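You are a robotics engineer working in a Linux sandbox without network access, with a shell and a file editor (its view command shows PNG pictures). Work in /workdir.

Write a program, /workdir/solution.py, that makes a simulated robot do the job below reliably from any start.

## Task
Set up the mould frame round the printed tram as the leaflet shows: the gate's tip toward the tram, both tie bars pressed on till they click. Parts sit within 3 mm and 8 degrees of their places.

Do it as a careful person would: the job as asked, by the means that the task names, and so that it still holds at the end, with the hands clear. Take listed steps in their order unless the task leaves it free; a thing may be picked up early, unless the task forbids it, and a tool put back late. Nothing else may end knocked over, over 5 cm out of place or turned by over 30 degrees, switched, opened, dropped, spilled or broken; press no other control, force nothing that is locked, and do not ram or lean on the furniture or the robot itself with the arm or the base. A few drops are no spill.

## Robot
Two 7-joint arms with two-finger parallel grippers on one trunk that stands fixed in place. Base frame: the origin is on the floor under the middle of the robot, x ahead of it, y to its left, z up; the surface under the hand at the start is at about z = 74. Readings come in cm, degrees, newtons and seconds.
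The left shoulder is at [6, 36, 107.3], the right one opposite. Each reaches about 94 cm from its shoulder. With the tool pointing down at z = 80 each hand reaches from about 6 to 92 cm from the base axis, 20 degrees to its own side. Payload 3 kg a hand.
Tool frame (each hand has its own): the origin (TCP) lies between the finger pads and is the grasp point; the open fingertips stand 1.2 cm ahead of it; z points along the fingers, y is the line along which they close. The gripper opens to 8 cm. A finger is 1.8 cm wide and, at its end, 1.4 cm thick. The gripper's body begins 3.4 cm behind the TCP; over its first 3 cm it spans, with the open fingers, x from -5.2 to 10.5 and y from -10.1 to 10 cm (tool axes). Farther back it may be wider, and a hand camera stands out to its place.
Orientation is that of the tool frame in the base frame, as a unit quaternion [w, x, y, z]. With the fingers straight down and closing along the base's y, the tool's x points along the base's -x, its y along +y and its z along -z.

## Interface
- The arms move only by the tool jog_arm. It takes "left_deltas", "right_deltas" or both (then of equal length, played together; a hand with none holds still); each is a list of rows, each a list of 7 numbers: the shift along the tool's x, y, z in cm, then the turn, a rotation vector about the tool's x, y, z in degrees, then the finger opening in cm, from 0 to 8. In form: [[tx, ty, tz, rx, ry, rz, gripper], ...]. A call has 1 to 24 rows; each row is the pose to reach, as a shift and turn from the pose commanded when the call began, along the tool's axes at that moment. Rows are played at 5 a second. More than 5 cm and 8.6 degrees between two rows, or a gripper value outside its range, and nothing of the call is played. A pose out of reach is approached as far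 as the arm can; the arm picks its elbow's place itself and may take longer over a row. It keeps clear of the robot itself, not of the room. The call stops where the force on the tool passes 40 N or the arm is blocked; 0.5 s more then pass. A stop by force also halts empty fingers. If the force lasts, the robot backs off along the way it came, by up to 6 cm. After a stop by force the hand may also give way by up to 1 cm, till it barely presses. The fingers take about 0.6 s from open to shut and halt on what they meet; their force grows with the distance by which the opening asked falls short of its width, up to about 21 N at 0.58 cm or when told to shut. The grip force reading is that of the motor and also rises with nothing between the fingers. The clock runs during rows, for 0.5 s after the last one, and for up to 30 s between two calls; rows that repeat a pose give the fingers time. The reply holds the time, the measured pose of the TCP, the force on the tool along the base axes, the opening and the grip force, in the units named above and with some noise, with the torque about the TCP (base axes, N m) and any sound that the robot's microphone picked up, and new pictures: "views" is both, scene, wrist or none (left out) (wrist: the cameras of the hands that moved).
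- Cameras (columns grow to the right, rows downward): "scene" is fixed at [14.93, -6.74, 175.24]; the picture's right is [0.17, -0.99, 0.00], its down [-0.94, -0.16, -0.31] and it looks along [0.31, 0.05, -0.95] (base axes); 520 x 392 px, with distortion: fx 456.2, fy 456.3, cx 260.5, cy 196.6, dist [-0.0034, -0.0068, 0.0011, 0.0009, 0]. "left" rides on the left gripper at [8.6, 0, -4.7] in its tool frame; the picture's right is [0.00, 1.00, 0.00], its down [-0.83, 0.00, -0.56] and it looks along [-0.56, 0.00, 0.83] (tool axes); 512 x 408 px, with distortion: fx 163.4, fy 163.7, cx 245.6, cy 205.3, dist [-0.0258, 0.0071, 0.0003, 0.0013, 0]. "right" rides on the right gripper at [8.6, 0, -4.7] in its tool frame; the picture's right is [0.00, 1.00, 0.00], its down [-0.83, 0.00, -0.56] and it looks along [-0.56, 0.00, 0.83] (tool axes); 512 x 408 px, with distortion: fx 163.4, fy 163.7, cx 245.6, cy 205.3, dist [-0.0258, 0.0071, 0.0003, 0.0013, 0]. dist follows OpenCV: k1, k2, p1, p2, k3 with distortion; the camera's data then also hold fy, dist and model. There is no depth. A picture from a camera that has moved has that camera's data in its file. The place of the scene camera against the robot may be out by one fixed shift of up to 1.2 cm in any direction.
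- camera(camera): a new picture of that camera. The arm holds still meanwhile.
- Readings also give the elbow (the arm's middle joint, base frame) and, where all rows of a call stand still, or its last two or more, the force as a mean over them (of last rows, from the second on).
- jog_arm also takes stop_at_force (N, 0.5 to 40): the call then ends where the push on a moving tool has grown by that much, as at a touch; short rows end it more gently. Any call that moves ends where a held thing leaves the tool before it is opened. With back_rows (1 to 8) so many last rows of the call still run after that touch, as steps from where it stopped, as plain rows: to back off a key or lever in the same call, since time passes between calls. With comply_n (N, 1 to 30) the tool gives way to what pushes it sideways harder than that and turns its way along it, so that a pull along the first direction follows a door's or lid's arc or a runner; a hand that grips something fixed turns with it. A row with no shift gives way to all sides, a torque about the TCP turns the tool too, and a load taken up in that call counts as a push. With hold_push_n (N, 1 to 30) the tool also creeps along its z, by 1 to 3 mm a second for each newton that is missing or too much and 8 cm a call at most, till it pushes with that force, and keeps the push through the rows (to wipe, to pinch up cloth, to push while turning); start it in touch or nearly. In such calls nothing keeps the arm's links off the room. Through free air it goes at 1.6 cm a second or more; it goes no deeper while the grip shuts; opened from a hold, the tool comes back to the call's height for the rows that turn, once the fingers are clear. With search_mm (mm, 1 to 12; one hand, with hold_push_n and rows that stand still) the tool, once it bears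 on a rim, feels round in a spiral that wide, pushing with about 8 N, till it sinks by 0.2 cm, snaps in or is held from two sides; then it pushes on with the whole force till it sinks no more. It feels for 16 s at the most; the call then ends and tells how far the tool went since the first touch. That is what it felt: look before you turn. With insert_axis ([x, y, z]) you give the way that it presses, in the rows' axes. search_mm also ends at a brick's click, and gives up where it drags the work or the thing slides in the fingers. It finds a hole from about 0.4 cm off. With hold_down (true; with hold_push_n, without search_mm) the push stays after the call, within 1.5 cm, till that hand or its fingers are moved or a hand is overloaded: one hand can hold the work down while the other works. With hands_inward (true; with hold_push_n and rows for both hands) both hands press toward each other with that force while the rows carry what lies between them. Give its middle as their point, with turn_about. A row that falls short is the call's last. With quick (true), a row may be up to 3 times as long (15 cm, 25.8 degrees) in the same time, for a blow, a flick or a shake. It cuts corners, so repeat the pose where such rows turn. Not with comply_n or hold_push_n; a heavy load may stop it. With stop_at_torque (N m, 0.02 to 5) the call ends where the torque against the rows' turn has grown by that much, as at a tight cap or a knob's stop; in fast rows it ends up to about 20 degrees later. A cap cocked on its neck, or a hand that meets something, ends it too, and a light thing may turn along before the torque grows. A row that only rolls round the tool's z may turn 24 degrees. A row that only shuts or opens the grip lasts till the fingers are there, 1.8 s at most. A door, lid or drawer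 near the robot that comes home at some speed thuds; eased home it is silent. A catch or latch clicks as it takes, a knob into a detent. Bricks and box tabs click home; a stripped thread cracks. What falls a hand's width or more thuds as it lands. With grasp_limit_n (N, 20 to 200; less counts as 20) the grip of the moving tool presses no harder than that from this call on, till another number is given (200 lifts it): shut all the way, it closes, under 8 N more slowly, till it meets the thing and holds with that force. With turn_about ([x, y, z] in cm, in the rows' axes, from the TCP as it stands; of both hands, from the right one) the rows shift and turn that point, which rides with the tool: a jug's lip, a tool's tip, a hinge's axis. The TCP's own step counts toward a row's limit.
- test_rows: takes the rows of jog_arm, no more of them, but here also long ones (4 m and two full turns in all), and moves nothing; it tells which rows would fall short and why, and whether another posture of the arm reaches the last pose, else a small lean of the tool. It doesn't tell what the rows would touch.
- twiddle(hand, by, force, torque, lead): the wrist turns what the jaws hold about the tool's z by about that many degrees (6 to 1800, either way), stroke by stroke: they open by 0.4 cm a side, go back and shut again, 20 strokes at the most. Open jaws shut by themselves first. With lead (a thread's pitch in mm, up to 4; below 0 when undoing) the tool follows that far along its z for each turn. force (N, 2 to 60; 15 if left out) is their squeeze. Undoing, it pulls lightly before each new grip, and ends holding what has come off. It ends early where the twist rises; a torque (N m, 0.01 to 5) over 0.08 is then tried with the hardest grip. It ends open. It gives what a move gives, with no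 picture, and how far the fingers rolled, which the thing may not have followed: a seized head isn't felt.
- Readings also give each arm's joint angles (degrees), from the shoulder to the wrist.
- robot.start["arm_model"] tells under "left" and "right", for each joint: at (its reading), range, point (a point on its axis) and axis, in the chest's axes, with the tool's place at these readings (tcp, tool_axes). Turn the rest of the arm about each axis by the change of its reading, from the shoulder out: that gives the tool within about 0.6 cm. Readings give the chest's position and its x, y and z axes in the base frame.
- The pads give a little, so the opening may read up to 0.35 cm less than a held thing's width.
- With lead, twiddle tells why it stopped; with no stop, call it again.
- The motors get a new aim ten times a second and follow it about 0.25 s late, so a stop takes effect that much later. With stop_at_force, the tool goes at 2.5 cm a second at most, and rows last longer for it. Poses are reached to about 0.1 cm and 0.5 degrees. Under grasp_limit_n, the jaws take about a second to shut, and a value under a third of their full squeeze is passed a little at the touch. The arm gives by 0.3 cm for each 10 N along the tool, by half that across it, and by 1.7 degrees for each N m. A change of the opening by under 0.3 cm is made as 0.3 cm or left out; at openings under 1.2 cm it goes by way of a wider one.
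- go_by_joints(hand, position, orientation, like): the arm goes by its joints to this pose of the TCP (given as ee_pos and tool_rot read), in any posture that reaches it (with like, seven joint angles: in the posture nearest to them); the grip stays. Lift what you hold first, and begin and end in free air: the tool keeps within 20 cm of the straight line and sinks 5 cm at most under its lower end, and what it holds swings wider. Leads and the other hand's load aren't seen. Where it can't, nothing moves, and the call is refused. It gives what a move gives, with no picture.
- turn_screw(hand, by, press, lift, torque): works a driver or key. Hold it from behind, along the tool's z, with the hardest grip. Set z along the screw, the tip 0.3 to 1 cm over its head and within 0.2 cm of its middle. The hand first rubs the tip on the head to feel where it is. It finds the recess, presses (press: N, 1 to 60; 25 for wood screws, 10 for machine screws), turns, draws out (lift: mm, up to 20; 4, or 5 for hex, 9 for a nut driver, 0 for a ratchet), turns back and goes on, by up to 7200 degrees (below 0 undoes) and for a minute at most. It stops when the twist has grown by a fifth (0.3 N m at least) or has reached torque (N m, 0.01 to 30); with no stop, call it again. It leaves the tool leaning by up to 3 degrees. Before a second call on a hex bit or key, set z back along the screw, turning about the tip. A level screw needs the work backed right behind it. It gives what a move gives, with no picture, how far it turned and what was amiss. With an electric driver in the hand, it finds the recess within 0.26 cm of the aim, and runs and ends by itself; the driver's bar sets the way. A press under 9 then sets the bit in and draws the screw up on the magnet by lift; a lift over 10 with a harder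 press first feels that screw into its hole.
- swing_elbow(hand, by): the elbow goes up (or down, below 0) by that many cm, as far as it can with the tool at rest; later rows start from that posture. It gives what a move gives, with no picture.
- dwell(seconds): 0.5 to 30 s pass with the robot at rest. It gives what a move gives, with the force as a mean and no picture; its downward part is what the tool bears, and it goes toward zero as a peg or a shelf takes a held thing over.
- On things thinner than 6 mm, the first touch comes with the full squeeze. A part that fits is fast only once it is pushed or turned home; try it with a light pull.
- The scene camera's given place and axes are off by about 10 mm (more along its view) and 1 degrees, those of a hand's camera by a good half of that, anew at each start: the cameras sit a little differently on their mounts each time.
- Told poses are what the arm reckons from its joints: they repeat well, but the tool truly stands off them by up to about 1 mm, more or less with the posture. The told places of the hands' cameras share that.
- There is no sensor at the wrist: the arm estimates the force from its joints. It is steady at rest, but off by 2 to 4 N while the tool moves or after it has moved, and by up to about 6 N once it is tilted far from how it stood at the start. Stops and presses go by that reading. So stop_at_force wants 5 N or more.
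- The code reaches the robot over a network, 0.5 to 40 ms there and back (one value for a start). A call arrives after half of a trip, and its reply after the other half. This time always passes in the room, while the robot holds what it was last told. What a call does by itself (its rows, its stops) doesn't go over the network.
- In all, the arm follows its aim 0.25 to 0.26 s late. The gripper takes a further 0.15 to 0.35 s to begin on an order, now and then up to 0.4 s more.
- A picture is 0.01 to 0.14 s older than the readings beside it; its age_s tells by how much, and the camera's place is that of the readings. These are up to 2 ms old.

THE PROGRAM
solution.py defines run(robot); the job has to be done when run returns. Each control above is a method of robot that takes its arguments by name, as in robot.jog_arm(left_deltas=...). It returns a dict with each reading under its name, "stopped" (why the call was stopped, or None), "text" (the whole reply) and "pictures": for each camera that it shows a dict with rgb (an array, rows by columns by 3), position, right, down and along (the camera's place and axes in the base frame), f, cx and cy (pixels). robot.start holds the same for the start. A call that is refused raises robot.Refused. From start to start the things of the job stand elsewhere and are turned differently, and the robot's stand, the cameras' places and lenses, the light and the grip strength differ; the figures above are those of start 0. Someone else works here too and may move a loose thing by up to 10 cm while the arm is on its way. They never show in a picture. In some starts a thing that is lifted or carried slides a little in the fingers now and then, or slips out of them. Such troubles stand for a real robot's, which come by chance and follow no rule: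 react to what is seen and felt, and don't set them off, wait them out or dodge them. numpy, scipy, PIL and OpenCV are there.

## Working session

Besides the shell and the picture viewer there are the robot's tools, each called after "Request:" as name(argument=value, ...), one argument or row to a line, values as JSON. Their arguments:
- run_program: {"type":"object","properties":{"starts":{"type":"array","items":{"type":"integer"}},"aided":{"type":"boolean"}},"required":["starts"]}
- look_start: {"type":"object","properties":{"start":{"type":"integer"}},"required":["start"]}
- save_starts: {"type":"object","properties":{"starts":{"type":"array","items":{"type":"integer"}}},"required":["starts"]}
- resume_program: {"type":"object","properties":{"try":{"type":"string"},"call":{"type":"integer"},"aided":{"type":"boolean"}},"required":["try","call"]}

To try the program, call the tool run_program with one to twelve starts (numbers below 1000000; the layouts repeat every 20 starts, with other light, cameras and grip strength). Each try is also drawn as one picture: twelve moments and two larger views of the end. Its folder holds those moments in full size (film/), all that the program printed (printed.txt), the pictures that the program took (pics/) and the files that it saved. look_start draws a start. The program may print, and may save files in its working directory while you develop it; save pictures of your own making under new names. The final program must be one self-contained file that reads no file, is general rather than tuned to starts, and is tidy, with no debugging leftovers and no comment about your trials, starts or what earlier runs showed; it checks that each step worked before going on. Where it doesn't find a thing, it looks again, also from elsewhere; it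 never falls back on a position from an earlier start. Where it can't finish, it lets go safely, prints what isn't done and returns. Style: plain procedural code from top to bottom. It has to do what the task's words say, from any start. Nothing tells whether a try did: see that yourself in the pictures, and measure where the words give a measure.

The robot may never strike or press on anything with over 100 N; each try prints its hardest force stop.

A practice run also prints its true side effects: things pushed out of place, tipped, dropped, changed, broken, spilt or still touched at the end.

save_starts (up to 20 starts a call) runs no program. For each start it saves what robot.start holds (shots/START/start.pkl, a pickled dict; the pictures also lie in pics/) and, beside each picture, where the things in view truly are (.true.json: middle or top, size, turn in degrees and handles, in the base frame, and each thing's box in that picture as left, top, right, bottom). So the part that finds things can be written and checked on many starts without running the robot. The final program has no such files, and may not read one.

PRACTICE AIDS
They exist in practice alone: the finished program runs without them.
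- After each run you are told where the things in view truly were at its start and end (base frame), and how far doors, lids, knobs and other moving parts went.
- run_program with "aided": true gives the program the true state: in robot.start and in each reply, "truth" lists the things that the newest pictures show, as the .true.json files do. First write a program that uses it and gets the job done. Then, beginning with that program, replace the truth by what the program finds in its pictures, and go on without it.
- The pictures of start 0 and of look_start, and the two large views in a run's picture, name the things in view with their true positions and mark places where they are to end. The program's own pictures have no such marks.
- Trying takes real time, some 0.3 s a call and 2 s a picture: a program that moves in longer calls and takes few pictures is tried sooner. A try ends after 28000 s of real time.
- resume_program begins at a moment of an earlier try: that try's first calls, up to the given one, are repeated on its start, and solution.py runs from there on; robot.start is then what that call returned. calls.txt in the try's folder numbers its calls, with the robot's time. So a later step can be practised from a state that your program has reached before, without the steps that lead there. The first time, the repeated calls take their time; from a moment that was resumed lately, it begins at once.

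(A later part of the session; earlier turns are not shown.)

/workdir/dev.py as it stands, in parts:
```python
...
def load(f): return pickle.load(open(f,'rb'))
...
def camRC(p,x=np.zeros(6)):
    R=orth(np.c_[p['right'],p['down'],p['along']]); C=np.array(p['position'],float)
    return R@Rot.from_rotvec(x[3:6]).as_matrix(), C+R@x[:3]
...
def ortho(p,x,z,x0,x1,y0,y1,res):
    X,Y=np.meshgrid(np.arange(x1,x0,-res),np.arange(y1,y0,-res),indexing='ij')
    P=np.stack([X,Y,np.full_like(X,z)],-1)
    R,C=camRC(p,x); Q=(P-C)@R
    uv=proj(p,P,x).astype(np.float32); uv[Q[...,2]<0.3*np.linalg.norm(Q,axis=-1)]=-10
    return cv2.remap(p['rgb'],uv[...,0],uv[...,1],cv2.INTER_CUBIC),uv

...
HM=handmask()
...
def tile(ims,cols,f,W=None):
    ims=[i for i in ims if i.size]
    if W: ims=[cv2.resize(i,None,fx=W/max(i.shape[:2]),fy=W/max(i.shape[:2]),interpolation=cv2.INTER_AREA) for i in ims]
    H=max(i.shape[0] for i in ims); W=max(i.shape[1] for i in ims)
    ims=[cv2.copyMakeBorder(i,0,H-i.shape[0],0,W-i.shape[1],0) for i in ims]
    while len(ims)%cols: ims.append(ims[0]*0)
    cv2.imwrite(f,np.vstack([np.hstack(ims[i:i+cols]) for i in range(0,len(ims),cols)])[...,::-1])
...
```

Request:
run_program(
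  starts=[0,1,2,3,4,5,6,7,8,9],
)

```text
start 0: the program ran to its end; ended at 8 s after 9 calls; force stops 0; side effects: none; picture: runs/008_start0/film.png
truly, at the start (base frame, cm): parting bed middle [66.2, -24.2, 75.1], turned -96.0 degrees; printed tram middle [60.8, 2.5, 75.1], turned 73.0 degrees; pouring gate middle [67.8, -6.8, 74.9], turned 36.0 degrees; locating cone middle [58.8, -12.8, 74.8], turned -63.0 degrees; locating cone middle [40.1, -16.6, 74.8], turned 0.0 degrees; locating cone middle [48.1, -21.7, 74.8], turned -35.0 degrees; long mould wall middle [47.7, 20.3, 77.3], turned -62.0 degrees; long mould wall middle [43.6, 18.2, 77.3], turned -62.0 degrees; short mould wall middle [39.5, 16.0, 77.3], turned -62.0 degrees; short mould wall middle [35.5, 13.9, 77.3], turned -62.0 degrees; tie bar middle [66.0, 24.0, 74.6], turned -35.0 degrees; tie bar middle [41.5, -10.3, 74.6], turned -24.0 degrees; slotted block middle [41.6, 17.1, 74.9], turned -62.0 degrees; green plug middle [55.2, 40.7, 74.7], turned -90.0 degrees; green lead middle [43.6, 44.0, 74.3]; green plug middle [55.2, 47.3, 74.7], turned -90.0 degrees
truly, at the end (base frame, cm): parting bed middle [66.2, -24.2, 75.1], turned -96.0 degrees; printed tram middle [60.8, 2.5, 75.1], turned 73.0 degrees; pouring gate middle [67.8, -6.8, 74.9], turned 36.0 degrees; locating cone middle [58.8, -12.8, 74.8], turned -63.0 degrees; locating cone middle [40.1, -16.6, 74.8], turned 0.0 degrees; locating cone middle [48.1, -21.7, 74.8], turned -35.0 degrees; long mould wall middle [47.7, 20.3, 77.3], turned -62.0 degrees; long mould wall middle [43.6, 18.2, 77.3], turned -62.0 degrees; short mould wall middle [39.5, 16.0, 77.3], turned -62.0 degrees; short mould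 wall middle [35.5, 13.9, 77.3], turned -62.0 degrees; tie bar middle [66.0, 24.0, 74.6], turned -35.0 degrees; tie bar middle [41.5, -10.3, 74.6], turned -24.0 degrees; mould leaflet middle [82.8, -1.9, 87.3], turned -85.0 degrees; green plug middle [55.2, 40.7, 74.7], turned -90.0 degrees; slotted block middle [41.6, 17.1, 74.9], turned -62.0 degrees; green plug middle [55.2, 47.3, 74.7], turned -90.0 degrees

start 1: the program ran to its end; ended at 8 s after 9 calls; force stops 0; side effects: none; picture: runs/008_start1/film.png
truly, at the start (base frame, cm): parting bed middle [39.7, 8.8, 75.1], turned 15.0 degrees; printed tram middle [58.5, -16.5, 75.1], turned -91.0 degrees; pouring gate middle [39.1, -14.6, 74.9], turned -40.0 degrees; locating cone middle [69.2, -2.9, 74.8], turned -120.0 degrees; locating cone middle [54.3, -18.5, 74.8], turned -7.0 degrees; locating cone middle [42.0, -3.9, 74.8], turned 21.0 degrees; long mould wall middle [61.4, 26.8, 77.3], turned -123.0 degrees; long mould wall middle [57.6, 29.3, 77.3], turned -123.0 degrees; short mould wall middle [53.7, 31.8, 77.3], turned -123.0 degrees; short mould wall middle [49.8, 34.3, 77.3], turned -123.0 degrees; tie bar middle [40.2, 20.6, 74.6], turned 126.0 degrees; tie bar middle [58.9, -7.0, 74.6], turned 166.0 degrees; mould leaflet middle [82.4, 16.3, 87.3], turned -91.0 degrees; slotted block middle [55.6, 30.6, 74.9], turned -123.0 degrees; green plug middle [55.2, 50.7, 74.7], turned -90.0 degrees; green lead middle [43.6, 54.0, 74.3]
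truly, at the end (base frame, cm): parting bed middle [39.7, 8.8, 75.1], turned 15.0 degrees; printed tram middle [58.5, -16.5, 75.1], turned -91.0 degrees; pouring gate middle [39.1, -14.6, 74.9], turned -40.0 degrees; locating cone middle [69.2, -2.9, 74.8], turned -120.0 degrees; locating cone middle [54.3, -18.5, 74.8], turned -7.0 degrees; locating cone middle [42.0, -3.9, 74.8], turned 21.0 degrees; long mould wall middle [61.4, 26.8, 77.3], turned -123.0 degrees; long mould wall middle [57.6, 29.3, 77.3], turned -123.0 degrees; short mould wall middle [53.7, 31.8, 77.3], turned -123.0 degrees; short mould wall middle [49.8, 34.3, 77.3], turned -123.0 degrees; tie bar middle [40.2, 20.6, 74.6], turned 126.0 degrees; tie bar middle [58.9, -7.0, 74.6], turned 166.0 degrees; slotted block middle [55.6, 30.6, 74.9], turned -123.0 degrees; mould leaflet middle [82.4, 16.3, 87.3], turned -91.0 degrees; dust filter middle [51.8, -25.5, 75.0], turned 90.0 degrees; filter housing middle [61.8, -31.5, 76.0], turned -95.0 degrees

start 2: the program ran to its end; ended at 8 s after 9 calls; force stops 0; side effects: none; picture: runs/008_start2/film.png
truly, at the start (base frame, cm): parting bed middle [76.3, -19.9, 75.1], turned -87.0 degrees; printed tram middle [65.3, -21.3, 75.1], turned 10.0 degrees; pouring gate middle [44.5, -23.1, 74.9], turned 34.0 degrees; locating cone middle [48.8, -3.3, 74.8], turned -118.0 degrees; locating cone middle [52.6, 4.1, 74.8], turned -6.0 degrees; locating cone middle [72.7, 3.8, 74.8], turned -101.0 degrees; long mould wall middle [62.5, 17.2, 77.3], turned -100.0 degrees; long mould wall middle [58.0, 18.0, 77.3], turned -100.0 degrees; short mould wall middle [53.4, 18.8, 77.3], turned -100.0 degrees; short mould wall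 middle [48.9, 19.5, 77.3], turned -100.0 degrees; tie bar middle [86.9, 16.2, 74.6], turned -119.0 degrees; tie bar middle [71.2, 9.7, 74.6], turned 59.0 degrees; green plug middle [65.2, 35.7, 74.7], turned -90.0 degrees; dust filter middle [61.8, -40.5, 75.0], turned 90.0 degrees; green plug middle [65.2, 42.3, 74.7], turned -90.0 degrees; green lead middle [53.6, 39.0, 74.3]
truly, at the end (base frame, cm): parting bed middle [76.3, -19.9, 75.1], turned -87.0 degrees; printed tram middle [65.3, -21.3, 75.1], turned 10.0 degrees; pouring gate middle [44.5, -23.1, 74.9], turned 34.0 degrees; locating cone middle [48.8, -3.3, 74.8], turned -118.0 degrees; locating cone middle [52.6, 4.1, 74.8], turned -6.0 degrees; locating cone middle [72.7, 3.8, 74.8], turned -101.0 degrees; long mould wall middle [62.5, 17.2, 77.3], turned -100.0 degrees; long mould wall middle [58.0, 18.0, 77.3], turned -100.0 degrees; short mould wall middle [53.4, 18.8, 77.3], turned -100.0 degrees; short mould wall middle [48.9, 19.5, 77.3], turned -100.0 degrees; tie bar middle [86.9, 16.2, 74.6], turned -119.0 degrees; tie bar middle [71.2, 9.7, 74.6], turned 59.0 degrees; slotted block middle [55.7, 18.4, 74.9], turned -100.0 degrees; green plug middle [65.2, 35.7, 74.7], turned -90.0 degrees; green lead middle [53.6, 39.0, 74.3]; green plug middle [65.2, 42.3, 74.7], turned -90.0 degrees

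start 3: the program ran to its end; ended at 9 s after 9 calls; force stops 0; side effects: none; picture: runs/008_start3/film.png
truly, at the start (base frame, cm): parting bed middle [66.5, -17.7, 75.1], turned 33.0 degrees; printed tram middle [53.0, -16.1, 75.1], turned -103.0 degrees; pouring gate middle [64.2, -1.6, 75.2], turned -34.0 degrees; locating cone middle [48.5, -3.6, 74.8], turned 154.0 degrees; locating cone middle [70.0, 1.8, 74.8], turned 106.0 degrees; locating cone middle [47.0, -0.1, 74.8], turned 128.0 degrees; long mould wall middle [55.2, 23.1, 77.3], turned -67.0 degrees; long mould wall middle [51.0, 21.3, 77.3], turned -67.0 degrees; short mould wall middle [46.7, 19.5, 77.3], turned -67.0 degrees; short mould wall middle [42.5, 17.6, 77.3], turned -67.0 degrees; tie bar middle [73.7, 11.6, 74.6], turned 175.0 degrees; tie bar middle [43.9, 6.9, 74.6], turned -65.0 degrees; green plug middle [60.2, 40.7, 74.7], turned -90.0 degrees; slotted block middle [48.9, 20.4, 74.9], turned -67.0 degrees; dust filter middle [56.8, -35.5, 75.0], turned 90.0 degrees; green plug middle [60.2, 47.3, 74.7], turned -90.0 degrees
truly, at the end (base frame, cm): parting bed middle [66.5, -17.7, 75.1], turned 33.0 degrees; printed tram middle [53.0, -16.1, 75.1], turned -103.0 degrees; pouring gate middle [64.2, -1.6, 75.2], turned -34.0 degrees; locating cone middle [48.5, -3.6, 74.8], turned 154.0 degrees; locating cone middle [70.0, 1.8, 74.8], turned 106.0 degrees; locating cone middle [47.0, -0.1, 74.8], turned 128.0 degrees; long mould wall middle [55.2, 23.1, 77.3], turned -67.0 degrees; long mould wall middle [51.0, 21.3, 77.3], turned -67.0 degrees; short mould wall middle [46.7, 19.5, 77.3], turned -67.0 degrees; short mould wall middle [42.5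, 17.6, 77.3], turned -67.0 degrees; tie bar middle [73.7, 11.6, 74.6], turned 175.0 degrees; tie bar middle [43.9, 6.9, 74.6], turned -65.0 degrees; slotted block middle [48.9, 20.4, 74.9], turned -67.0 degrees; green plug middle [60.2, 40.7, 74.7], turned -90.0 degrees; mould leaflet middle [87.7, 11.2, 87.3], turned -89.0 degrees; green plug middle [60.2, 47.3, 74.7], turned -90.0 degrees

start 4: the program ran to its end; ended at 8 s after 9 calls; force stops 0; side effects: none; picture: runs/008_start4/film.png
truly, at the start (base frame, cm): parting bed middle [56.5, -10.7, 75.1], turned 90.0 degrees; printed tram middle [36.5, -22.2, 75.1], turned -129.0 degrees; pouring gate middle [36.9, -9.9, 74.9], turned 22.0 degrees; locating cone middle [32.2, -9.4, 74.8], turned 92.0 degrees; locating cone middle [39.9, -28.0, 74.8], turned 131.0 degrees; locating cone middle [54.7, -0.1, 74.8], turned 109.0 degrees; long mould wall middle [49.2, 29.6, 77.3], turned -59.0 degrees; long mould wall middle [45.3, 27.2, 77.3], turned -59.0 degrees; short mould wall middle [41.4, 24.8, 77.3], turned -59.0 degrees; short mould wall middle [37.4, 22.4, 77.3], turned -59.0 degrees; tie bar middle [61.4, 33.2, 74.6], turned -14.0 degrees; tie bar middle [38.4, 0.0, 74.6], turned 13.0 degrees; green plug middle [50.2, 45.7, 74.7], turned -90.0 degrees; green plug middle [50.2, 52.3, 74.7], turned -90.0 degrees; slotted block middle [43.3, 26.0, 74.9], turned -59.0 degrees; green lead middle [38.6, 49.0, 74.3]
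truly, at the end (base frame, cm): parting bed middle [56.5, -10.7, 75.1], turned 90.0 degrees; printed tram middle [36.5, -22.2, 75.1], turned -129.0 degrees; pouring gate middle [36.9, -9.9, 74.9], turned 22.0 degrees; locating cone middle [32.2, -9.4, 74.8], turned 92.0 degrees; locating cone middle [39.9, -28.0, 74.8], turned 131.0 degrees; locating cone middle [54.7, -0.1, 74.8], turned 109.0 degrees; long mould wall middle [49.2, 29.6, 77.3], turned -59.0 degrees; long mould wall middle [45.3, 27.2, 77.3], turned -59.0 degrees; short mould wall middle [41.4, 24.8, 77.3], turned -59.0 degrees; short mould wall middle [37.4, 22.4, 77.3], turned -59.0 degrees; tie bar middle [61.4, 33.2, 74.6], turned -14.0 degrees; tie bar middle [38.4, 0.0, 74.6], turned 13.0 degrees; mould leaflet middle [80.1, 8.3, 87.3], turned -87.0 degrees; slotted block middle [43.3, 26.0, 74.9], turned -59.0 degrees; dust filter middle [46.8, -30.5, 75.0], turned 90.0 degrees; green plug middle [50.2, 45.7, 74.7], turned -90.0 degrees

start 5: the program ran to its end; ended at 9 s after 9 calls; force stops 0; side effects: none; picture: runs/008_start5/film.png
truly, at the start (base frame, cm): parting bed middle [55.2, -15.8, 75.1], turned -76.0 degrees; printed tram middle [35.3, -28.1, 75.1], turned 42.0 degrees; pouring gate middle [38.7, 5.8, 74.9], turned 137.0 degrees; locating cone middle [35.5, -22.5, 74.8], turned -78.0 degrees; locating cone middle [34.1, -17.9, 74.8], turned -119.0 degrees; locating cone middle [41.0, -7.6, 74.8], turned 15.0 degrees; long mould wall middle [54.1, 26.0, 77.3], turned -101.0 degrees; long mould wall middle [49.5, 26.8, 77.3], turned -101.0 degrees; short mould wall middle [45.0, 27.7, 77.3], turned -101.0 degrees; short mould wall middle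 [40.5, 28.6, 77.3], turned -101.0 degrees; tie bar middle [39.2, 14.1, 74.6], turned 29.0 degrees; tie bar middle [62.5, 33.8, 74.6], turned -109.0 degrees; slotted block middle [47.3, 27.3, 74.9], turned -101.0 degrees; green plug middle [55.2, 45.7, 74.7], turned -90.0 degrees; filter housing middle [61.8, -36.5, 76.0], turned -95.0 degrees; dust filter middle [51.8, -30.5, 75.0], turned 90.0 degrees
truly, at the end (base frame, cm): parting bed middle [55.2, -15.8, 75.1], turned -76.0 degrees; printed tram middle [35.3, -28.1, 75.1], turned 42.0 degrees; pouring gate middle [38.7, 5.8, 74.9], turned 137.0 degrees; locating cone middle [35.5, -22.5, 74.8], turned -78.0 degrees; locating cone middle [34.1, -17.9, 74.8], turned -119.0 degrees; locating cone middle [41.0, -7.6, 74.8], turned 15.0 degrees; long mould wall middle [54.1, 26.0, 77.3], turned -101.0 degrees; long mould wall middle [49.5, 26.8, 77.3], turned -101.0 degrees; short mould wall middle [45.0, 27.7, 77.3], turned -101.0 degrees; short mould wall middle [40.5, 28.6, 77.3], turned -101.0 degrees; tie bar middle [39.2, 14.1, 74.6], turned 29.0 degrees; tie bar middle [62.5, 33.8, 74.6], turned -109.0 degrees; slotted block middle [47.3, 27.3, 74.9], turned -101.0 degrees; mould leaflet middle [82.1, 2.7, 87.3], turned -83.0 degrees; dust filter middle [51.8, -30.5, 75.0], turned 90.0 degrees; green plug middle [55.2, 45.7, 74.7], turned -90.0 degrees

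start 6: the program ran to its end; ended at 8 s after 9 calls; force stops 0; side effects: none; picture: runs/008_start6/film.png
truly, at the start (base frame, cm): parting bed middle [58.2, -23.6, 75.1], turned 175.0 degrees; printed tram middle [39.5, -12.7, 75.1], turned -22.0 degrees; pouring gate middle [39.0, 6.2, 74.9], turned 101.0 degrees; locating cone middle [45.4, -18.3, 74.8], turned 117.0 degrees; locating cone middle [33.2, -3.6, 74.8], turned -6.0 degrees; locating cone middle [55.7, 8.2, 74.8], turned 122.0 degrees; long mould wall middle [55.6, 18.0, 77.3], turned -121.0 degrees; long mould wall middle [51.6, 20.3, 77.3], turned -121.0 degrees; short mould wall middle [47.7, 22.7, 77.3], turned -121.0 degrees; short mould wall middle [43.7, 25.0, 77.3], turned -121.0 degrees; tie bar middle [59.5, -4.2, 74.6], turned -2.0 degrees; tie bar middle [63.9, 10.1, 74.6], turned -171.0 degrees; slotted block middle [49.6, 21.5, 74.9], turned -121.0 degrees; green plug middle [50.2, 40.7, 74.7], turned -90.0 degrees; mould leaflet middle [79.0, 3.6, 87.3], turned -88.0 degrees; green plug middle [50.2, 47.3, 74.7], turned -90.0 degrees
truly, at the end (base frame, cm): parting bed middle [58.2, -23.6, 75.1], turned 175.0 degrees; printed tram middle [39.5, -12.7, 75.1], turned -22.0 degrees; pouring gate middle [39.0, 6.2, 74.9], turned 101.0 degrees; locating cone middle [45.4, -18.3, 74.8], turned 117.0 degrees; locating cone middle [33.2, -3.6, 74.8], turned -6.0 degrees; locating cone middle [55.7, 8.2, 74.8], turned 122.0 degrees; long mould wall middle [55.6, 18.0, 77.3], turned -121.0 degrees; long mould wall middle [51.6, 20.3, 77.3], turned -121.0 degrees; short mould wall middle [47.7, 22.7, 77.3], turned -121.0 degrees; short mould wall middle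 [43.7, 25.0, 77.3], turned -121.0 degrees; tie bar middle [59.5, -4.2, 74.6], turned -2.0 degrees; tie bar middle [63.9, 10.1, 74.6], turned -171.0 degrees; slotted block middle [49.6, 21.5, 74.9], turned -121.0 degrees; mould leaflet middle [79.0, 3.6, 87.3], turned -88.0 degrees; green plug middle [50.2, 40.7, 74.7], turned -90.0 degrees; green plug middle [50.2, 47.3, 74.7], turned -90.0 degrees

start 7: the program ran to its end; ended at 10 s after 9 calls; force stops 0; side effects: none; picture: runs/008_start7/film.png
truly, at the start (base frame, cm): parting bed middle [60.2, -18.4, 75.1], turned 55.0 degrees; printed tram middle [39.9, -11.7, 75.1], turned 98.0 degrees; pouring gate middle [34.6, -36.0, 74.9], turned -53.0 degrees; locating cone middle [39.5, 9.3, 74.8], turned 107.0 degrees; locating cone middle [35.8, -0.3, 74.8], turned 83.0 degrees; locating cone middle [47.5, -24.8, 74.8], turned 146.0 degrees; long mould wall middle [58.1, 22.6, 77.3], turned -69.0 degrees; long mould wall middle [53.8, 20.9, 77.3], turned -69.0 degrees; short mould wall middle [49.5, 19.2, 77.3], turned -69.0 degrees; short mould wall middle [45.2, 17.6, 77.3], turned -69.0 degrees; tie bar middle [58.6, 3.8, 74.6], turned 172.0 degrees; tie bar middle [29.6, 8.3, 74.6], turned -167.0 degrees; mould leaflet middle [79.9, -8.2, 87.3], turned -96.0 degrees; slotted block middle [51.7, 20.1, 74.9], turned -69.0 degrees; green plug middle [50.2, 35.7, 74.7], turned -90.0 degrees; dust filter middle [46.8, -40.5, 75.0], turned 90.0 degrees
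truly, at the end (base frame, cm): parting bed middle [60.2, -18.4, 75.1], turned 55.0 degrees; printed tram middle [39.9, -11.7, 75.1], turned 98.0 degrees; pouring gate middle [34.6, -36.0, 74.9], turned -53.0 degrees; locating cone middle [39.5, 9.3, 74.8], turned 107.0 degrees; locating cone middle [35.8, -0.3, 74.8], turned 83.0 degrees; locating cone middle [47.5, -24.8, 74.8], turned 146.0 degrees; long mould wall middle [58.1, 22.6, 77.3], turned -69.0 degrees; long mould wall middle [53.8, 20.9, 77.3], turned -69.0 degrees; short mould wall middle [49.5, 19.2, 77.3], turned -69.0 degrees; short mould wall middle [45.2, 17.6, 77.3], turned -69.0 degrees; tie bar middle [58.6, 3.8, 74.6], turned 172.0 degrees; tie bar middle [29.6, 8.3, 74.6], turned -167.0 degrees; mould leaflet middle [79.9, -8.2, 87.3], turned -96.0 degrees; slotted block middle [51.7, 20.1, 74.9], turned -69.0 degrees; green plug middle [50.2, 35.7, 74.7], turned -90.0 degrees; green plug middle [50.2, 42.3, 74.7], turned -90.0 degrees

start 8: the program ran to its end; ended at 8 s after 9 calls; force stops 0; side effects: none; picture: runs/008_start8/film.png
truly, at the start (base frame, cm): parting bed middle [58.0, -17.6, 75.1], turned 89.0 degrees; printed tram middle [41.2, -16.7, 75.1], turned 74.0 degrees; pouring gate middle [29.5, -6.2, 74.9], turned -87.0 degrees; locating cone middle [41.3, 2.8, 74.8], turned -39.0 degrees; locating cone middle [28.7, -0.7, 74.8], turned -62.0 degrees; locating cone middle [29.9, -15.8, 74.8], turned -132.0 degrees; long mould wall middle [60.8, 26.6, 77.3], turned -68.0 degrees; long mould wall middle [56.5, 25.0, 77.3], turned -69.0 degrees; short mould wall middle [52.3, 23.3, 77.3], turned -69.0 degrees; short mould wall middle [48.0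, 21.6, 77.3], turned -69.0 degrees; tie bar middle [33.8, 0.8, 74.6], turned 169.0 degrees; tie bar middle [34.6, 33.5, 74.6], turned -43.0 degrees; mould leaflet middle [80.9, -4.2, 87.3], turned -87.0 degrees; slotted block middle [54.4, 24.1, 74.9], turned -69.0 degrees; green plug middle [50.2, 40.7, 74.7], turned -90.0 degrees; dust filter middle [46.8, -35.5, 75.0], turned 90.0 degrees
truly, at the end (base frame, cm): parting bed middle [58.0, -17.6, 75.1], turned 89.0 degrees; printed tram middle [41.2, -16.7, 75.1], turned 74.0 degrees; pouring gate middle [29.5, -6.2, 74.9], turned -87.0 degrees; locating cone middle [41.3, 2.8, 74.8], turned -39.0 degrees; locating cone middle [28.7, -0.7, 74.8], turned -62.0 degrees; locating cone middle [29.9, -15.8, 74.8], turned -132.0 degrees; long mould wall middle [60.8, 26.6, 77.3], turned -68.0 degrees; long mould wall middle [56.5, 25.0, 77.3], turned -69.0 degrees; short mould wall middle [52.3, 23.3, 77.3], turned -69.0 degrees; short mould wall middle [48.0, 21.6, 77.3], turned -69.0 degrees; tie bar middle [33.8, 0.8, 74.6], turned 169.0 degrees; tie bar middle [34.6, 33.5, 74.6], turned -43.0 degrees; slotted block middle [54.4, 24.1, 74.9], turned -69.0 degrees; mould leaflet middle [80.9, -4.2, 87.3], turned -87.0 degrees; green plug middle [50.2, 40.7, 74.7], turned -90.0 degrees; green plug middle [50.2, 47.3, 74.7], turned -90.0 degrees

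start 9: the program ran to its end; ended at 7 s after 9 calls; force stops 0; side effects: none; picture: runs/008_start9/film.png
truly, at the start (base frame, cm): parting bed middle [61.8, -7.7, 75.1], turned 81.0 degrees; printed tram middle [51.6, -22.3, 75.1], turned 9.0 degrees; pouring gate middle [66.6, 13.9, 74.9], turned 173.0 degrees; locating cone middle [35.1, 0.5, 74.8], turned 87.0 degrees; locating cone middle [45.6, -1.9, 74.8], turned 104.0 degrees; locating cone middle [38.6, -12.2, 74.8], turned -52.0 degrees; long mould wall middle [55.9, 25.6, 77.3], turned -91.0 degrees; long mould wall middle [51.3, 25.7, 77.3], turned -91.0 degrees; short mould wall middle [46.7, 25.8, 77.3], turned -91.0 degrees; short mould wall middle [42.1, 25.9, 77.3], turned -91.0 degrees; tie bar middle [45.2, 13.1, 74.6], turned 171.0 degrees; tie bar middle [44.8, 35.5, 74.6], turned -170.0 degrees; green plug middle [55.2, 45.7, 74.7], turned -90.0 degrees; green lead middle [43.6, 49.0, 74.3]; dust filter middle [51.8, -30.5, 75.0], turned 90.0 degrees; slotted block middle [49.0, 25.7, 74.9], turned -91.0 degrees
truly, at the end (base frame, cm): parting bed middle [61.8, -7.7, 75.1], turned 81.0 degrees; printed tram middle [51.6, -22.3, 75.1], turned 9.0 degrees; pouring gate middle [66.6, 13.9, 74.9], turned 173.0 degrees; locating cone middle [45.6, -1.9, 74.8], turned 104.0 degrees; locating cone middle [38.6, -12.2, 74.8], turned -52.0 degrees; long mould wall middle [55.9, 25.6, 77.3], turned -91.0 degrees; long mould wall middle [51.3, 25.7, 77.3], turned -91.0 degrees; short mould wall middle [46.7, 25.8, 77.3], turned -91.0 degrees; short mould wall middle [42.1, 25.9, 77.3], turned -91.0 degrees; tie bar middle [45.2, 13.1, 74.6], turned 171.0 degrees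; tie bar middle [44.8, 35.5, 74.6], turned -170.0 degrees; slotted block middle [49.0, 25.7, 74.9], turned -91.0 degrees; mould leaflet middle [84.4, 0.3, 87.3], turned -92.0 degrees; dust filter middle [51.8, -30.5, 75.0], turned 90.0 degrees; green plug middle [55.2, 45.7, 74.7], turned -90.0 degrees; filter housing middle [61.8, -36.5, 76.0], turned -95.0 degrees
```

Request:
run_program(
  starts=[10,11,12,13,14,15,16,17,18,19],
)

```text
start 10: the program ran to its end; ended at 8 s after 9 calls; force stops 0; side effects: none; picture: runs/009_start10/film.png
truly, at the start (base frame, cm): parting bed middle [66.5, -13.5, 75.1], turned 78.0 degrees; printed tram middle [36.3, 0.7, 75.1], turned -134.0 degrees; pouring gate middle [40.5, -28.3, 74.9], turned 99.0 degrees; locating cone middle [44.8, -14.5, 74.8], turned 25.0 degrees; locating cone middle [38.9, -33.3, 74.8], turned -77.0 degrees; locating cone middle [39.1, -16.0, 74.8], turned -161.0 degrees; long mould wall middle [51.4, 17.8, 77.3], turned -75.0 degrees; long mould wall middle [47.0, 16.5, 77.3], turned -75.0 degrees; short mould wall middle [42.5, 15.3, 77.3], turned -75.0 degrees; short mould wall middle [38.1, 14.1, 77.3], turned -75.0 degrees; tie bar middle [58.8, 21.8, 74.6], turned -21.0 degrees; tie bar middle [45.7, 2.8, 74.6], turned 2.0 degrees; slotted block middle [44.7, 15.9, 74.9], turned -75.0 degrees; green plug middle [55.2, 35.7, 74.7], turned -90.0 degrees; green lead middle [43.6, 39.0, 74.3]; green plug middle [55.2, 42.3, 74.7], turned -90.0 degrees
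truly, at the end (base frame, cm): parting bed middle [66.5, -13.5, 75.1], turned 78.0 degrees; printed tram middle [36.3, 0.7, 75.1], turned -134.0 degrees; pouring gate middle [40.5, -28.3, 74.9], turned 99.0 degrees; locating cone middle [44.8, -14.5, 74.8], turned 25.0 degrees; locating cone middle [39.1, -16.0, 74.8], turned -161.0 degrees; long mould wall middle [51.4, 17.8, 77.3], turned -75.0 degrees; long mould wall middle [47.0, 16.5, 77.3], turned -75.0 degrees; short mould wall middle [42.5, 15.3, 77.3], turned -75.0 degrees; short mould wall middle [38.1, 14.1, 77.3], turned -75.0 degrees; tie bar middle [58.8, 21.8, 74.6], turned -21.0 degrees; tie bar middle [45.7, 2.8, 74.6], turned 2.0 degrees; green plug middle [55.2, 35.7, 74.7], turned -90.0 degrees; slotted block middle [44.7, 15.9, 74.9], turned -75.0 degrees; mould leaflet middle [85.6, -2.4, 87.3], turned -83.0 degrees; green plug middle [55.2, 42.3, 74.7], turned -90.0 degrees; green lead middle [43.6, 39.0, 74.3]

start 11: the program ran to its end; ended at 8 s after 9 calls; force stops 0; side effects: none; picture: runs/009_start11/film.png
truly, at the start (base frame, cm): parting bed middle [71.9, -3.6, 75.1], turned -78.0 degrees; printed tram middle [49.4, -0.1, 75.1], turned 144.0 degrees; pouring gate middle [47.5, -15.2, 74.9], turned 48.0 degrees; locating cone middle [55.5, -16.1, 74.8], turned -81.0 degrees; locating cone middle [60.9, -23.9, 74.8], turned 52.0 degrees; locating cone middle [45.2, -9.6, 74.8], turned 91.0 degrees; long mould wall middle [71.8, 18.7, 77.3], turned -90.0 degrees; long mould wall middle [67.2, 18.7, 77.3], turned -90.0 degrees; short mould wall middle [62.6, 18.7, 77.3], turned -90.0 degrees; short mould wall middle [58.0, 18.6, 77.3], turned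 -90.0 degrees; tie bar middle [65.3, 32.1, 74.6], turned 79.0 degrees; tie bar middle [47.2, 12.2, 74.6], turned 0.0 degrees; slotted block middle [64.9, 18.7, 74.9], turned -90.0 degrees; green plug middle [60.2, 40.7, 74.7], turned -90.0 degrees; dust filter middle [56.8, -35.5, 75.0], turned 90.0 degrees; green lead middle [48.6, 44.0, 74.3]
truly, at the end (base frame, cm): parting bed middle [71.9, -3.6, 75.1], turned -78.0 degrees; printed tram middle [49.4, -0.1, 75.1], turned 144.0 degrees; pouring gate middle [47.5, -15.2, 74.9], turned 48.0 degrees; locating cone middle [55.5, -16.1, 74.8], turned -81.0 degrees; locating cone middle [60.9, -23.9, 74.8], turned 52.0 degrees; locating cone middle [45.2, -9.6, 74.8], turned 91.0 degrees; long mould wall middle [71.8, 18.7, 77.3], turned -90.0 degrees; long mould wall middle [67.2, 18.7, 77.3], turned -90.0 degrees; short mould wall middle [62.6, 18.7, 77.3], turned -90.0 degrees; short mould wall middle [58.0, 18.6, 77.3], turned -90.0 degrees; tie bar middle [65.3, 32.1, 74.6], turned 79.0 degrees; tie bar middle [47.2, 12.2, 74.6], turned 0.0 degrees; slotted block middle [64.9, 18.7, 74.9], turned -90.0 degrees; green plug middle [60.2, 40.7, 74.7], turned -90.0 degrees; mould leaflet middle [89.5, -5.4, 87.3], turned -85.0 degrees; green plug middle [60.2, 47.3, 74.7], turned -90.0 degrees

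start 12: the program ran to its end; ended at 8 s after 9 calls; force stops 0; side effects: none; picture: runs/009_start12/film.png
truly, at the start (base frame, cm): parting bed middle [59.8, -2.4, 75.1], turned -66.0 degrees; printed tram middle [36.4, 0.8, 75.1], turned 167.0 degrees; pouring gate middle [37.6, -19.4, 74.9], turned 22.0 degrees; locating cone middle [38.4, 11.3, 74.8], turned 81.0 degrees; locating cone middle [60.8, -20.3, 74.8], turned 159.0 degrees; locating cone middle [47.9, -23.2, 74.8], turned -125.0 degrees; long mould wall middle [47.3, 26.0, 77.3], turned -78.0 degrees; long mould wall middle [42.8, 25.0, 77.3], turned -78.0 degrees; short mould wall middle [38.3, 24.0, 77.3], turned -78.0 degrees; short mould wall middle [33.8, 23.0, 77.3], turned -78.0 degrees; tie bar middle [63.1, 30.8, 74.6], turned 94.0 degrees; tie bar middle [39.1, -8.1, 74.6], turned 106.0 degrees; green plug middle [50.2, 45.7, 74.7], turned -90.0 degrees; green plug middle [50.2, 52.3, 74.7], turned -90.0 degrees; green lead middle [38.6, 49.0, 74.3]; yellow plug middle [50.1, 60.7, 74.7], turned -90.0 degrees
truly, at the end (base frame, cm): parting bed middle [59.8, -2.4, 75.1], turned -66.0 degrees; printed tram middle [36.4, 0.8, 75.1], turned 167.0 degrees; pouring gate middle [37.6, -19.4, 74.9], turned 22.0 degrees; locating cone middle [38.4, 11.3, 74.8], turned 81.0 degrees; locating cone middle [60.8, -20.3, 74.8], turned 159.0 degrees; locating cone middle [47.9, -23.2, 74.8], turned -125.0 degrees; long mould wall middle [47.3, 26.0, 77.3], turned -78.0 degrees; long mould wall middle [42.8, 25.0, 77.3], turned -78.0 degrees; short mould wall middle [38.3, 24.0, 77.3], turned -78.0 degrees; short mould wall middle [33.8, 23.0, 77.3], turned -78.0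 degrees; tie bar middle [63.1, 30.8, 74.6], turned 94.0 degrees; tie bar middle [39.1, -8.1, 74.6], turned 106.0 degrees; mould leaflet middle [77.1, 5.0, 87.3], turned -90.0 degrees; slotted block middle [40.5, 24.5, 74.9], turned -78.0 degrees; green plug middle [50.2, 45.7, 74.7], turned -90.0 degrees; dust filter middle [46.8, -30.5, 75.0], turned 90.0 degrees

start 13: the program ran to its end; ended at 9 s after 9 calls; force stops 0; side effects: none; picture: runs/009_start13/film.png
truly, at the start (base frame, cm): parting bed middle [63.4, -26.3, 75.1], turned 24.0 degrees; printed tram middle [48.6, 0.3, 75.1], turned -170.0 degrees; pouring gate middle [40.1, -13.5, 74.9], turned 104.0 degrees; locating cone middle [66.1, -17.3, 74.8], turned -110.0 degrees; locating cone middle [48.7, -12.1, 74.8], turned -27.0 degrees; locating cone middle [54.1, -13.0, 74.8], turned 125.0 degrees; long mould wall middle [61.5, 25.8, 77.3], turned -81.0 degrees; long mould wall middle [56.9, 25.1, 77.3], turned -81.0 degrees; short mould wall middle [52.4, 24.4, 77.3], turned -81.0 degrees; short mould wall middle [47.8, 23.7, 77.3], turned -81.0 degrees; tie bar middle [68.2, 10.2, 74.6], turned -143.0 degrees; tie bar middle [39.2, 28.0, 74.6], turned -129.0 degrees; slotted block middle [54.6, 24.7, 74.9], turned -81.0 degrees; green plug middle [60.2, 40.7, 74.7], turned -90.0 degrees; dust filter middle [56.8, -35.5, 75.0], turned 90.0 degrees; green lead middle [48.6, 44.0, 74.3]
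truly, at the end (base frame, cm): parting bed middle [63.4, -26.3, 75.1], turned 24.0 degrees; printed tram middle [48.6, 0.3, 75.1], turned -170.0 degrees; pouring gate middle [40.1, -13.5, 74.9], turned 104.0 degrees; locating cone middle [66.1, -17.3, 74.8], turned -110.0 degrees; locating cone middle [48.7, -12.1, 74.8], turned -27.0 degrees; locating cone middle [54.1, -13.0, 74.8], turned 125.0 degrees; long mould wall middle [61.5, 25.8, 77.3], turned -81.0 degrees; long mould wall middle [56.9, 25.1, 77.3], turned -81.0 degrees; short mould wall middle [52.4, 24.4, 77.3], turned -81.0 degrees; short mould wall middle [47.8, 23.7, 77.3], turned -81.0 degrees; tie bar middle [68.2, 10.2, 74.6], turned -143.0 degrees; tie bar middle [39.2, 28.0, 74.6], turned -129.0 degrees; slotted block middle [54.6, 24.7, 74.9], turned -81.0 degrees; green plug middle [60.2, 40.7, 74.7], turned -90.0 degrees; mould leaflet middle [86.7, -4.6, 87.3], turned -79.0 degrees; green plug middle [60.2, 47.3, 74.7], turned -90.0 degrees

start 14: the program ran to its end; ended at 9 s after 9 calls; force stops 0; side effects: none; picture: runs/009_start14/film.png
truly, at the start (base frame, cm): parting bed middle [56.0, -11.1, 75.1], turned 90.0 degrees; printed tram middle [34.4, 8.9, 75.1], turned -24.0 degrees; pouring gate middle [45.9, 3.7, 74.9], turned -119.0 degrees; locating cone middle [43.3, -4.3, 74.8], turned 162.0 degrees; locating cone middle [66.0, 0.4, 74.8], turned 131.0 degrees; locating cone middle [37.1, -2.6, 74.8], turned -55.0 degrees; long mould wall middle [54.1, 34.7, 77.3], turned -61.0 degrees; long mould wall middle [50.1, 32.5, 77.3], turned -61.0 degrees; short mould wall middle [46.0, 30.3, 77.3], turned -61.0 degrees; short mould wall middle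 [42.0, 28.1, 77.3], turned -61.0 degrees; tie bar middle [41.2, 15.1, 74.6], turned 18.0 degrees; tie bar middle [61.6, 29.4, 74.6], turned -18.0 degrees; slotted block middle [48.0, 31.4, 74.9], turned -61.0 degrees; green plug middle [55.2, 50.7, 74.7], turned -90.0 degrees; dust filter middle [51.8, -25.5, 75.0], turned 90.0 degrees; green plug middle [55.2, 57.3, 74.7], turned -90.0 degrees
truly, at the end (base frame, cm): parting bed middle [56.0, -11.1, 75.1], turned 90.0 degrees; printed tram middle [34.4, 8.9, 75.1], turned -24.0 degrees; pouring gate middle [45.9, 3.7, 74.9], turned -119.0 degrees; locating cone middle [43.3, -4.3, 74.8], turned 162.0 degrees; locating cone middle [66.0, 0.4, 74.8], turned 131.0 degrees; locating cone middle [37.1, -2.6, 74.8], turned -55.0 degrees; long mould wall middle [54.1, 34.7, 77.3], turned -61.0 degrees; long mould wall middle [50.1, 32.5, 77.3], turned -61.0 degrees; short mould wall middle [46.0, 30.3, 77.3], turned -61.0 degrees; short mould wall middle [42.0, 28.1, 77.3], turned -61.0 degrees; tie bar middle [41.2, 15.1, 74.6], turned 18.0 degrees; tie bar middle [61.6, 29.4, 74.6], turned -18.0 degrees; slotted block middle [48.0, 31.4, 74.9], turned -61.0 degrees; dust filter middle [51.8, -25.5, 75.0], turned 90.0 degrees; filter housing middle [61.8, -31.5, 76.0], turned -95.0 degrees; mould leaflet middle [84.6, 8.1, 87.3], turned -85.0 degrees

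start 15: the program ran to its end; ended at 8 s after 9 calls; force stops 0; side effects: none; picture: runs/009_start15/film.png
truly, at the start (base frame, cm): parting bed middle [52.4, -24.8, 75.1], turned 94.0 degrees; printed tram middle [48.6, 1.8, 75.1], turned -133.0 degrees; pouring gate middle [47.3, -4.5, 74.9], turned -26.0 degrees; locating cone middle [59.6, 15.8, 74.8], turned 22.0 degrees; locating cone middle [51.8, -9.3, 74.8], turned 158.0 degrees; locating cone middle [41.9, -19.5, 74.8], turned 87.0 degrees; long mould wall middle [66.0, 25.2, 77.3], turned -89.0 degrees; long mould wall middle [61.4, 25.2, 77.3], turned -89.0 degrees; short mould wall middle [56.8, 25.1, 77.3], turned -89.0 degrees; short mould wall middle [52.2, 25.0, 77.3], turned -89.0 degrees; tie bar middle [66.9, -4.4, 74.6], turned -3.0 degrees; tie bar middle [47.6, 15.2, 74.6], turned 8.0 degrees; dust filter middle [56.8, -35.5, 75.0], turned 90.0 degrees; filter housing middle [66.8, -41.5, 76.0], turned -95.0 degrees; mould leaflet middle [87.0, -1.8, 87.3], turned -106.0 degrees; slotted block middle [59.1, 25.1, 74.9], turned -89.0 degrees
truly, at the end (base frame, cm): parting bed middle [52.4, -24.8, 75.1], turned 94.0 degrees; printed tram middle [48.6, 1.8, 75.1], turned -133.0 degrees; pouring gate middle [47.3, -4.5, 74.9], turned -26.0 degrees; locating cone middle [59.6, 15.8, 74.8], turned 22.0 degrees; locating cone middle [51.8, -9.3, 74.8], turned 158.0 degrees; locating cone middle [41.9, -19.5, 74.8], turned 87.0 degrees; long mould wall middle [66.0, 25.2, 77.3], turned -89.0 degrees; long mould wall middle [61.4, 25.2, 77.3], turned -89.0 degrees; short mould wall middle [56.8, 25.1, 77.3], turned -89.0 degrees; short mould wall middle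 [52.2, 25.0, 77.3], turned -89.0 degrees; tie bar middle [66.9, -4.4, 74.6], turned -3.0 degrees; tie bar middle [47.6, 15.2, 74.6], turned 8.0 degrees; slotted block middle [59.1, 25.1, 74.9], turned -89.0 degrees; green plug middle [60.2, 40.7, 74.7], turned -90.0 degrees; mould leaflet middle [87.0, -1.8, 87.3], turned -106.0 degrees; green plug middle [60.2, 47.3, 74.7], turned -90.0 degrees

start 16: the program ran to its end; ended at 8 s after 9 calls; force stops 0; side effects: none; picture: runs/009_start16/film.png
truly, at the start (base frame, cm): parting bed middle [61.2, -18.7, 75.1], turned 112.0 degrees; printed tram middle [47.6, -11.1, 75.1], turned 0.0 degrees; pouring gate middle [61.9, 0.2, 74.9], turned 159.0 degrees; locating cone middle [45.9, -22.5, 74.8], turned 124.0 degrees; locating cone middle [66.4, 8.1, 74.8], turned 60.0 degrees; locating cone middle [38.5, -17.8, 74.8], turned 74.0 degrees; long mould wall middle [48.5, 30.2, 77.3], turned -72.0 degrees; long mould wall middle [44.1, 28.8, 77.3], turned -72.0 degrees; short mould wall middle [39.7, 27.3, 77.3], turned -72.0 degrees; short mould wall middle [35.3, 25.9, 77.3], turned -72.0 degrees; tie bar middle [62.5, 24.5, 74.6], turned -148.0 degrees; tie bar middle [43.7, 0.0, 74.6], turned 129.0 degrees; dust filter middle [51.8, -30.5, 75.0], turned 90.0 degrees; filter housing middle [61.8, -36.5, 76.0], turned -95.0 degrees; slotted block middle [41.9, 28.1, 74.9], turned -72.0 degrees; filter fan middle [44.8, -37.0, 75.0], turned -78.0 degrees
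truly, at the end (base frame, cm): parting bed middle [61.2, -18.7, 75.1], turned 112.0 degrees; printed tram middle [47.6, -11.1, 75.1], turned 0.0 degrees; pouring gate middle [61.9, 0.2, 74.9], turned 159.0 degrees; locating cone middle [45.9, -22.5, 74.8], turned 124.0 degrees; locating cone middle [66.4, 8.1, 74.8], turned 60.0 degrees; locating cone middle [38.5, -17.8, 74.8], turned 74.0 degrees; long mould wall middle [48.5, 30.2, 77.3], turned -72.0 degrees; long mould wall middle [44.1, 28.8, 77.3], turned -72.0 degrees; short mould wall middle [39.7, 27.3, 77.3], turned -72.0 degrees; short mould wall middle [35.3, 25.9, 77.3], turned -72.0 degrees; tie bar middle [62.5, 24.5, 74.6], turned -148.0 degrees; tie bar middle [43.7, 0.0, 74.6], turned 129.0 degrees; mould leaflet middle [85.1, -3.7, 87.3], turned -83.0 degrees; slotted block middle [41.9, 28.1, 74.9], turned -72.0 degrees; dust filter middle [51.8, -30.5, 75.0], turned 90.0 degrees; green plug middle [55.2, 45.7, 74.7], turned -90.0 degrees

start 17: the program ran to its end; ended at 9 s after 9 calls; force stops 0; side effects: none; picture: runs/009_start17/film.png
truly, at the start (base frame, cm): parting bed middle [63.8, -8.0, 75.1], turned 117.0 degrees; printed tram middle [40.9, -18.6, 75.1], turned 48.0 degrees; pouring gate middle [53.7, -23.6, 74.9], turned -143.0 degrees; locating cone middle [38.2, -31.5, 74.8], turned 121.0 degrees; locating cone middle [43.2, -26.5, 74.8], turned -117.0 degrees; locating cone middle [49.8, -34.2, 74.8], turned 106.0 degrees; long mould wall middle [60.4, 19.6, 77.3], turned -88.0 degrees; long mould wall middle [55.8, 19.4, 77.3], turned -88.0 degrees; short mould wall middle [51.2, 19.2, 77.3], turned -88.0 degrees; short mould wall middle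 [46.7, 19.0, 77.3], turned -88.0 degrees; tie bar middle [63.2, 4.4, 74.6], turned 72.0 degrees; tie bar middle [42.7, 2.7, 74.6], turned -126.0 degrees; slotted block middle [53.5, 19.3, 74.9], turned -88.0 degrees; dust filter middle [51.8, -40.5, 75.0], turned 90.0 degrees; filter housing middle [61.8, -46.5, 76.0], turned -95.0 degrees; green plug middle [55.2, 35.7, 74.7], turned -90.0 degrees
truly, at the end (base frame, cm): parting bed middle [63.8, -8.0, 75.1], turned 117.0 degrees; printed tram middle [40.9, -18.6, 75.1], turned 48.0 degrees; pouring gate middle [53.7, -23.6, 74.9], turned -143.0 degrees; locating cone middle [38.2, -31.5, 74.8], turned 121.0 degrees; locating cone middle [43.2, -26.5, 74.8], turned -117.0 degrees; locating cone middle [49.8, -34.2, 74.8], turned 106.0 degrees; long mould wall middle [60.4, 19.6, 77.3], turned -88.0 degrees; long mould wall middle [55.8, 19.4, 77.3], turned -88.0 degrees; short mould wall middle [51.2, 19.2, 77.3], turned -88.0 degrees; short mould wall middle [46.7, 19.0, 77.3], turned -88.0 degrees; tie bar middle [63.2, 4.4, 74.6], turned 72.0 degrees; tie bar middle [42.7, 2.7, 74.6], turned -126.0 degrees; slotted block middle [53.5, 19.3, 74.9], turned -88.0 degrees; mould leaflet middle [83.0, -15.2, 87.3], turned -92.0 degrees; green plug middle [55.2, 35.7, 74.7], turned -90.0 degrees; green plug middle [55.2, 42.3, 74.7], turned -90.0 degrees

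start 18: the program ran to its end; ended at 9 s after 9 calls; force stops 0; side effects: none; picture: runs/009_start18/film.png
truly, at the start (base frame, cm): parting bed middle [66.5, -14.7, 75.1], turned -93.0 degrees; printed tram middle [49.4, -21.6, 75.1], turned -141.0 degrees; pouring gate middle [58.9, -27.6, 74.9], turned 52.0 degrees; locating cone middle [43.7, 0.3, 74.8], turned 91.0 degrees; locating cone middle [51.8, 12.4, 74.8], turned 64.0 degrees; locating cone middle [49.6, 1.4, 74.8], turned -176.0 degrees; long mould wall middle [69.4, 21.0, 77.3], turned -125.0 degrees; long mould wall middle [65.6, 23.6, 77.3], turned -125.0 degrees; short mould wall middle [61.8, 26.2, 77.3], turned -125.0 degrees; short mould wall middle [58.1, 28.8, 77.3], turned -125.0 degrees; tie bar middle [43.1, 10.8, 74.6], turned -37.0 degrees; tie bar middle [65.4, 8.5, 74.6], turned -153.0 degrees; green lead middle [48.6, 44.0, 74.3]; green plug middle [60.2, 40.7, 74.7], turned -90.0 degrees; slotted block middle [63.7, 24.9, 74.9], turned -125.0 degrees; green plug middle [60.2, 47.3, 74.7], turned -90.0 degrees
truly, at the end (base frame, cm): parting bed middle [66.5, -14.7, 75.1], turned -93.0 degrees; printed tram middle [49.4, -21.6, 75.1], turned -141.0 degrees; pouring gate middle [58.9, -27.6, 74.9], turned 52.0 degrees; locating cone middle [43.7, 0.3, 74.8], turned 91.0 degrees; locating cone middle [51.8, 12.4, 74.8], turned 64.0 degrees; locating cone middle [49.6, 1.4, 74.8], turned -176.0 degrees; long mould wall middle [69.4, 21.0, 77.3], turned -125.0 degrees; long mould wall middle [65.6, 23.6, 77.3], turned -125.0 degrees; short mould wall middle [61.8, 26.2, 77.3], turned -125.0 degrees; short mould wall middle [58.1, 28.8, 77.3],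 turned -125.0 degrees; tie bar middle [43.1, 10.8, 74.6], turned -37.0 degrees; tie bar middle [65.4, 8.5, 74.6], turned -153.0 degrees; slotted block middle [63.7, 24.9, 74.9], turned -125.0 degrees; green plug middle [60.2, 40.7, 74.7], turned -90.0 degrees; mould leaflet middle [89.8, -1.3, 87.3], turned -95.0 degrees; green plug middle [60.2, 47.3, 74.7], turned -90.0 degrees

start 19: the program ran to its end; ended at 9 s after 9 calls; force stops 0; side effects: none; picture: runs/009_start19/film.png
truly, at the start (base frame, cm): parting bed middle [65.3, -10.5, 75.1], turned 97.0 degrees; printed tram middle [64.0, 4.4, 75.1], turned 57.0 degrees; pouring gate middle [35.8, -8.7, 74.9], turned -54.0 degrees; locating cone middle [40.5, -5.7, 74.8], turned -106.0 degrees; locating cone middle [56.9, -13.1, 74.8], turned -81.0 degrees; locating cone middle [39.5, -1.4, 74.8], turned 36.0 degrees; long mould wall middle [51.8, 25.7, 77.3], turned -126.0 degrees; long mould wall middle [48.1, 28.4, 77.3], turned -126.0 degrees; short mould wall middle [44.4, 31.1, 77.3], turned -126.0 degrees; short mould wall middle [40.7, 33.8, 77.3], turned -126.0 degrees; tie bar middle [63.5, 25.0, 74.6], turned -99.0 degrees; tie bar middle [61.6, 34.0, 74.6], turned 145.0 degrees; slotted block middle [46.2, 29.8, 74.9], turned -126.0 degrees; dust filter middle [51.8, -30.5, 75.0], turned 90.0 degrees; green plug middle [55.2, 45.7, 74.7], turned -90.0 degrees; green lead middle [43.6, 49.0, 74.3]
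truly, at the end (base frame, cm): parting bed middle [65.3, -10.5, 75.1], turned 97.0 degrees; printed tram middle [64.0, 4.4, 75.1], turned 57.0 degrees; pouring gate middle [35.8, -8.7, 74.9], turned -54.0 degrees; locating cone middle [40.5, -5.7, 74.8], turned -106.0 degrees; locating cone middle [56.9, -13.1, 74.8], turned -81.0 degrees; locating cone middle [39.5, -1.4, 74.8], turned 36.0 degrees; long mould wall middle [51.8, 25.7, 77.3], turned -126.0 degrees; long mould wall middle [48.1, 28.4, 77.3], turned -126.0 degrees; short mould wall middle [44.4, 31.1, 77.3], turned -126.0 degrees; short mould wall middle [40.7, 33.8, 77.3], turned -126.0 degrees; tie bar middle [63.5, 25.0, 74.6], turned -99.0 degrees; tie bar middle [61.6, 34.0, 74.6], turned 145.0 degrees; slotted block middle [46.2, 29.8, 74.9], turned -126.0 degrees; mould leaflet middle [84.3, 4.2, 87.3], turned -86.0 degrees; dust filter middle [51.8, -30.5, 75.0], turned 90.0 degrees; green plug middle [55.2, 45.7, 74.7], turned -90.0 degrees
```

```bash
cd /workdir; cat > maps.py <<'E'
from dev import *
x=np.r_[np.zeros(6),0,-.5,-.5,0]
ims=[]
for s in range(20):
    d=glob.glob(f'runs/00[89]_start{s}')[0]
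    acc=0;W=0
    for n in ['r0','l0','r1','l1']:
        p=load(f'{d}/{n}.pkl'); im,uv=ortho(p,x,74,22,98,-45,52,0.2)
        ok=cv2.remap(HM,uv[...,0],uv[...,1],cv2.INTER_NEAREST)>0
        X,Y=np.meshgrid(np.arange(98,22,-.2),np.arange(52,-45,-.2),indexing='ij')
        w=ok/(100+(X-p['position'][0])**2+(Y-p['position'][1])**2)**8
        acc=acc+im*w[...,None];W=W+w
    im=(acc/(W[...,None]+1e-99)).astype(np.uint8); cv2.putText(im,str(s),(5,25),0,0.8,(255,255,0),2)
    ims.append(im)
tile(ims,4,'v/a.png')
E
python3 maps.py; grep -o '"name": "pouring gate[^}]*' shots/3/pics/000_scene.true.json
```

```text
"name": "pouring gate", "centre": [64.2, -1.6, 75.2], "size": [3.8, 1.8, 1.9], "yaw": -34.0, "tilt": 8, "foot_top_z": [74.0, 76.4], "box": [291, 187, 301, 200]
```

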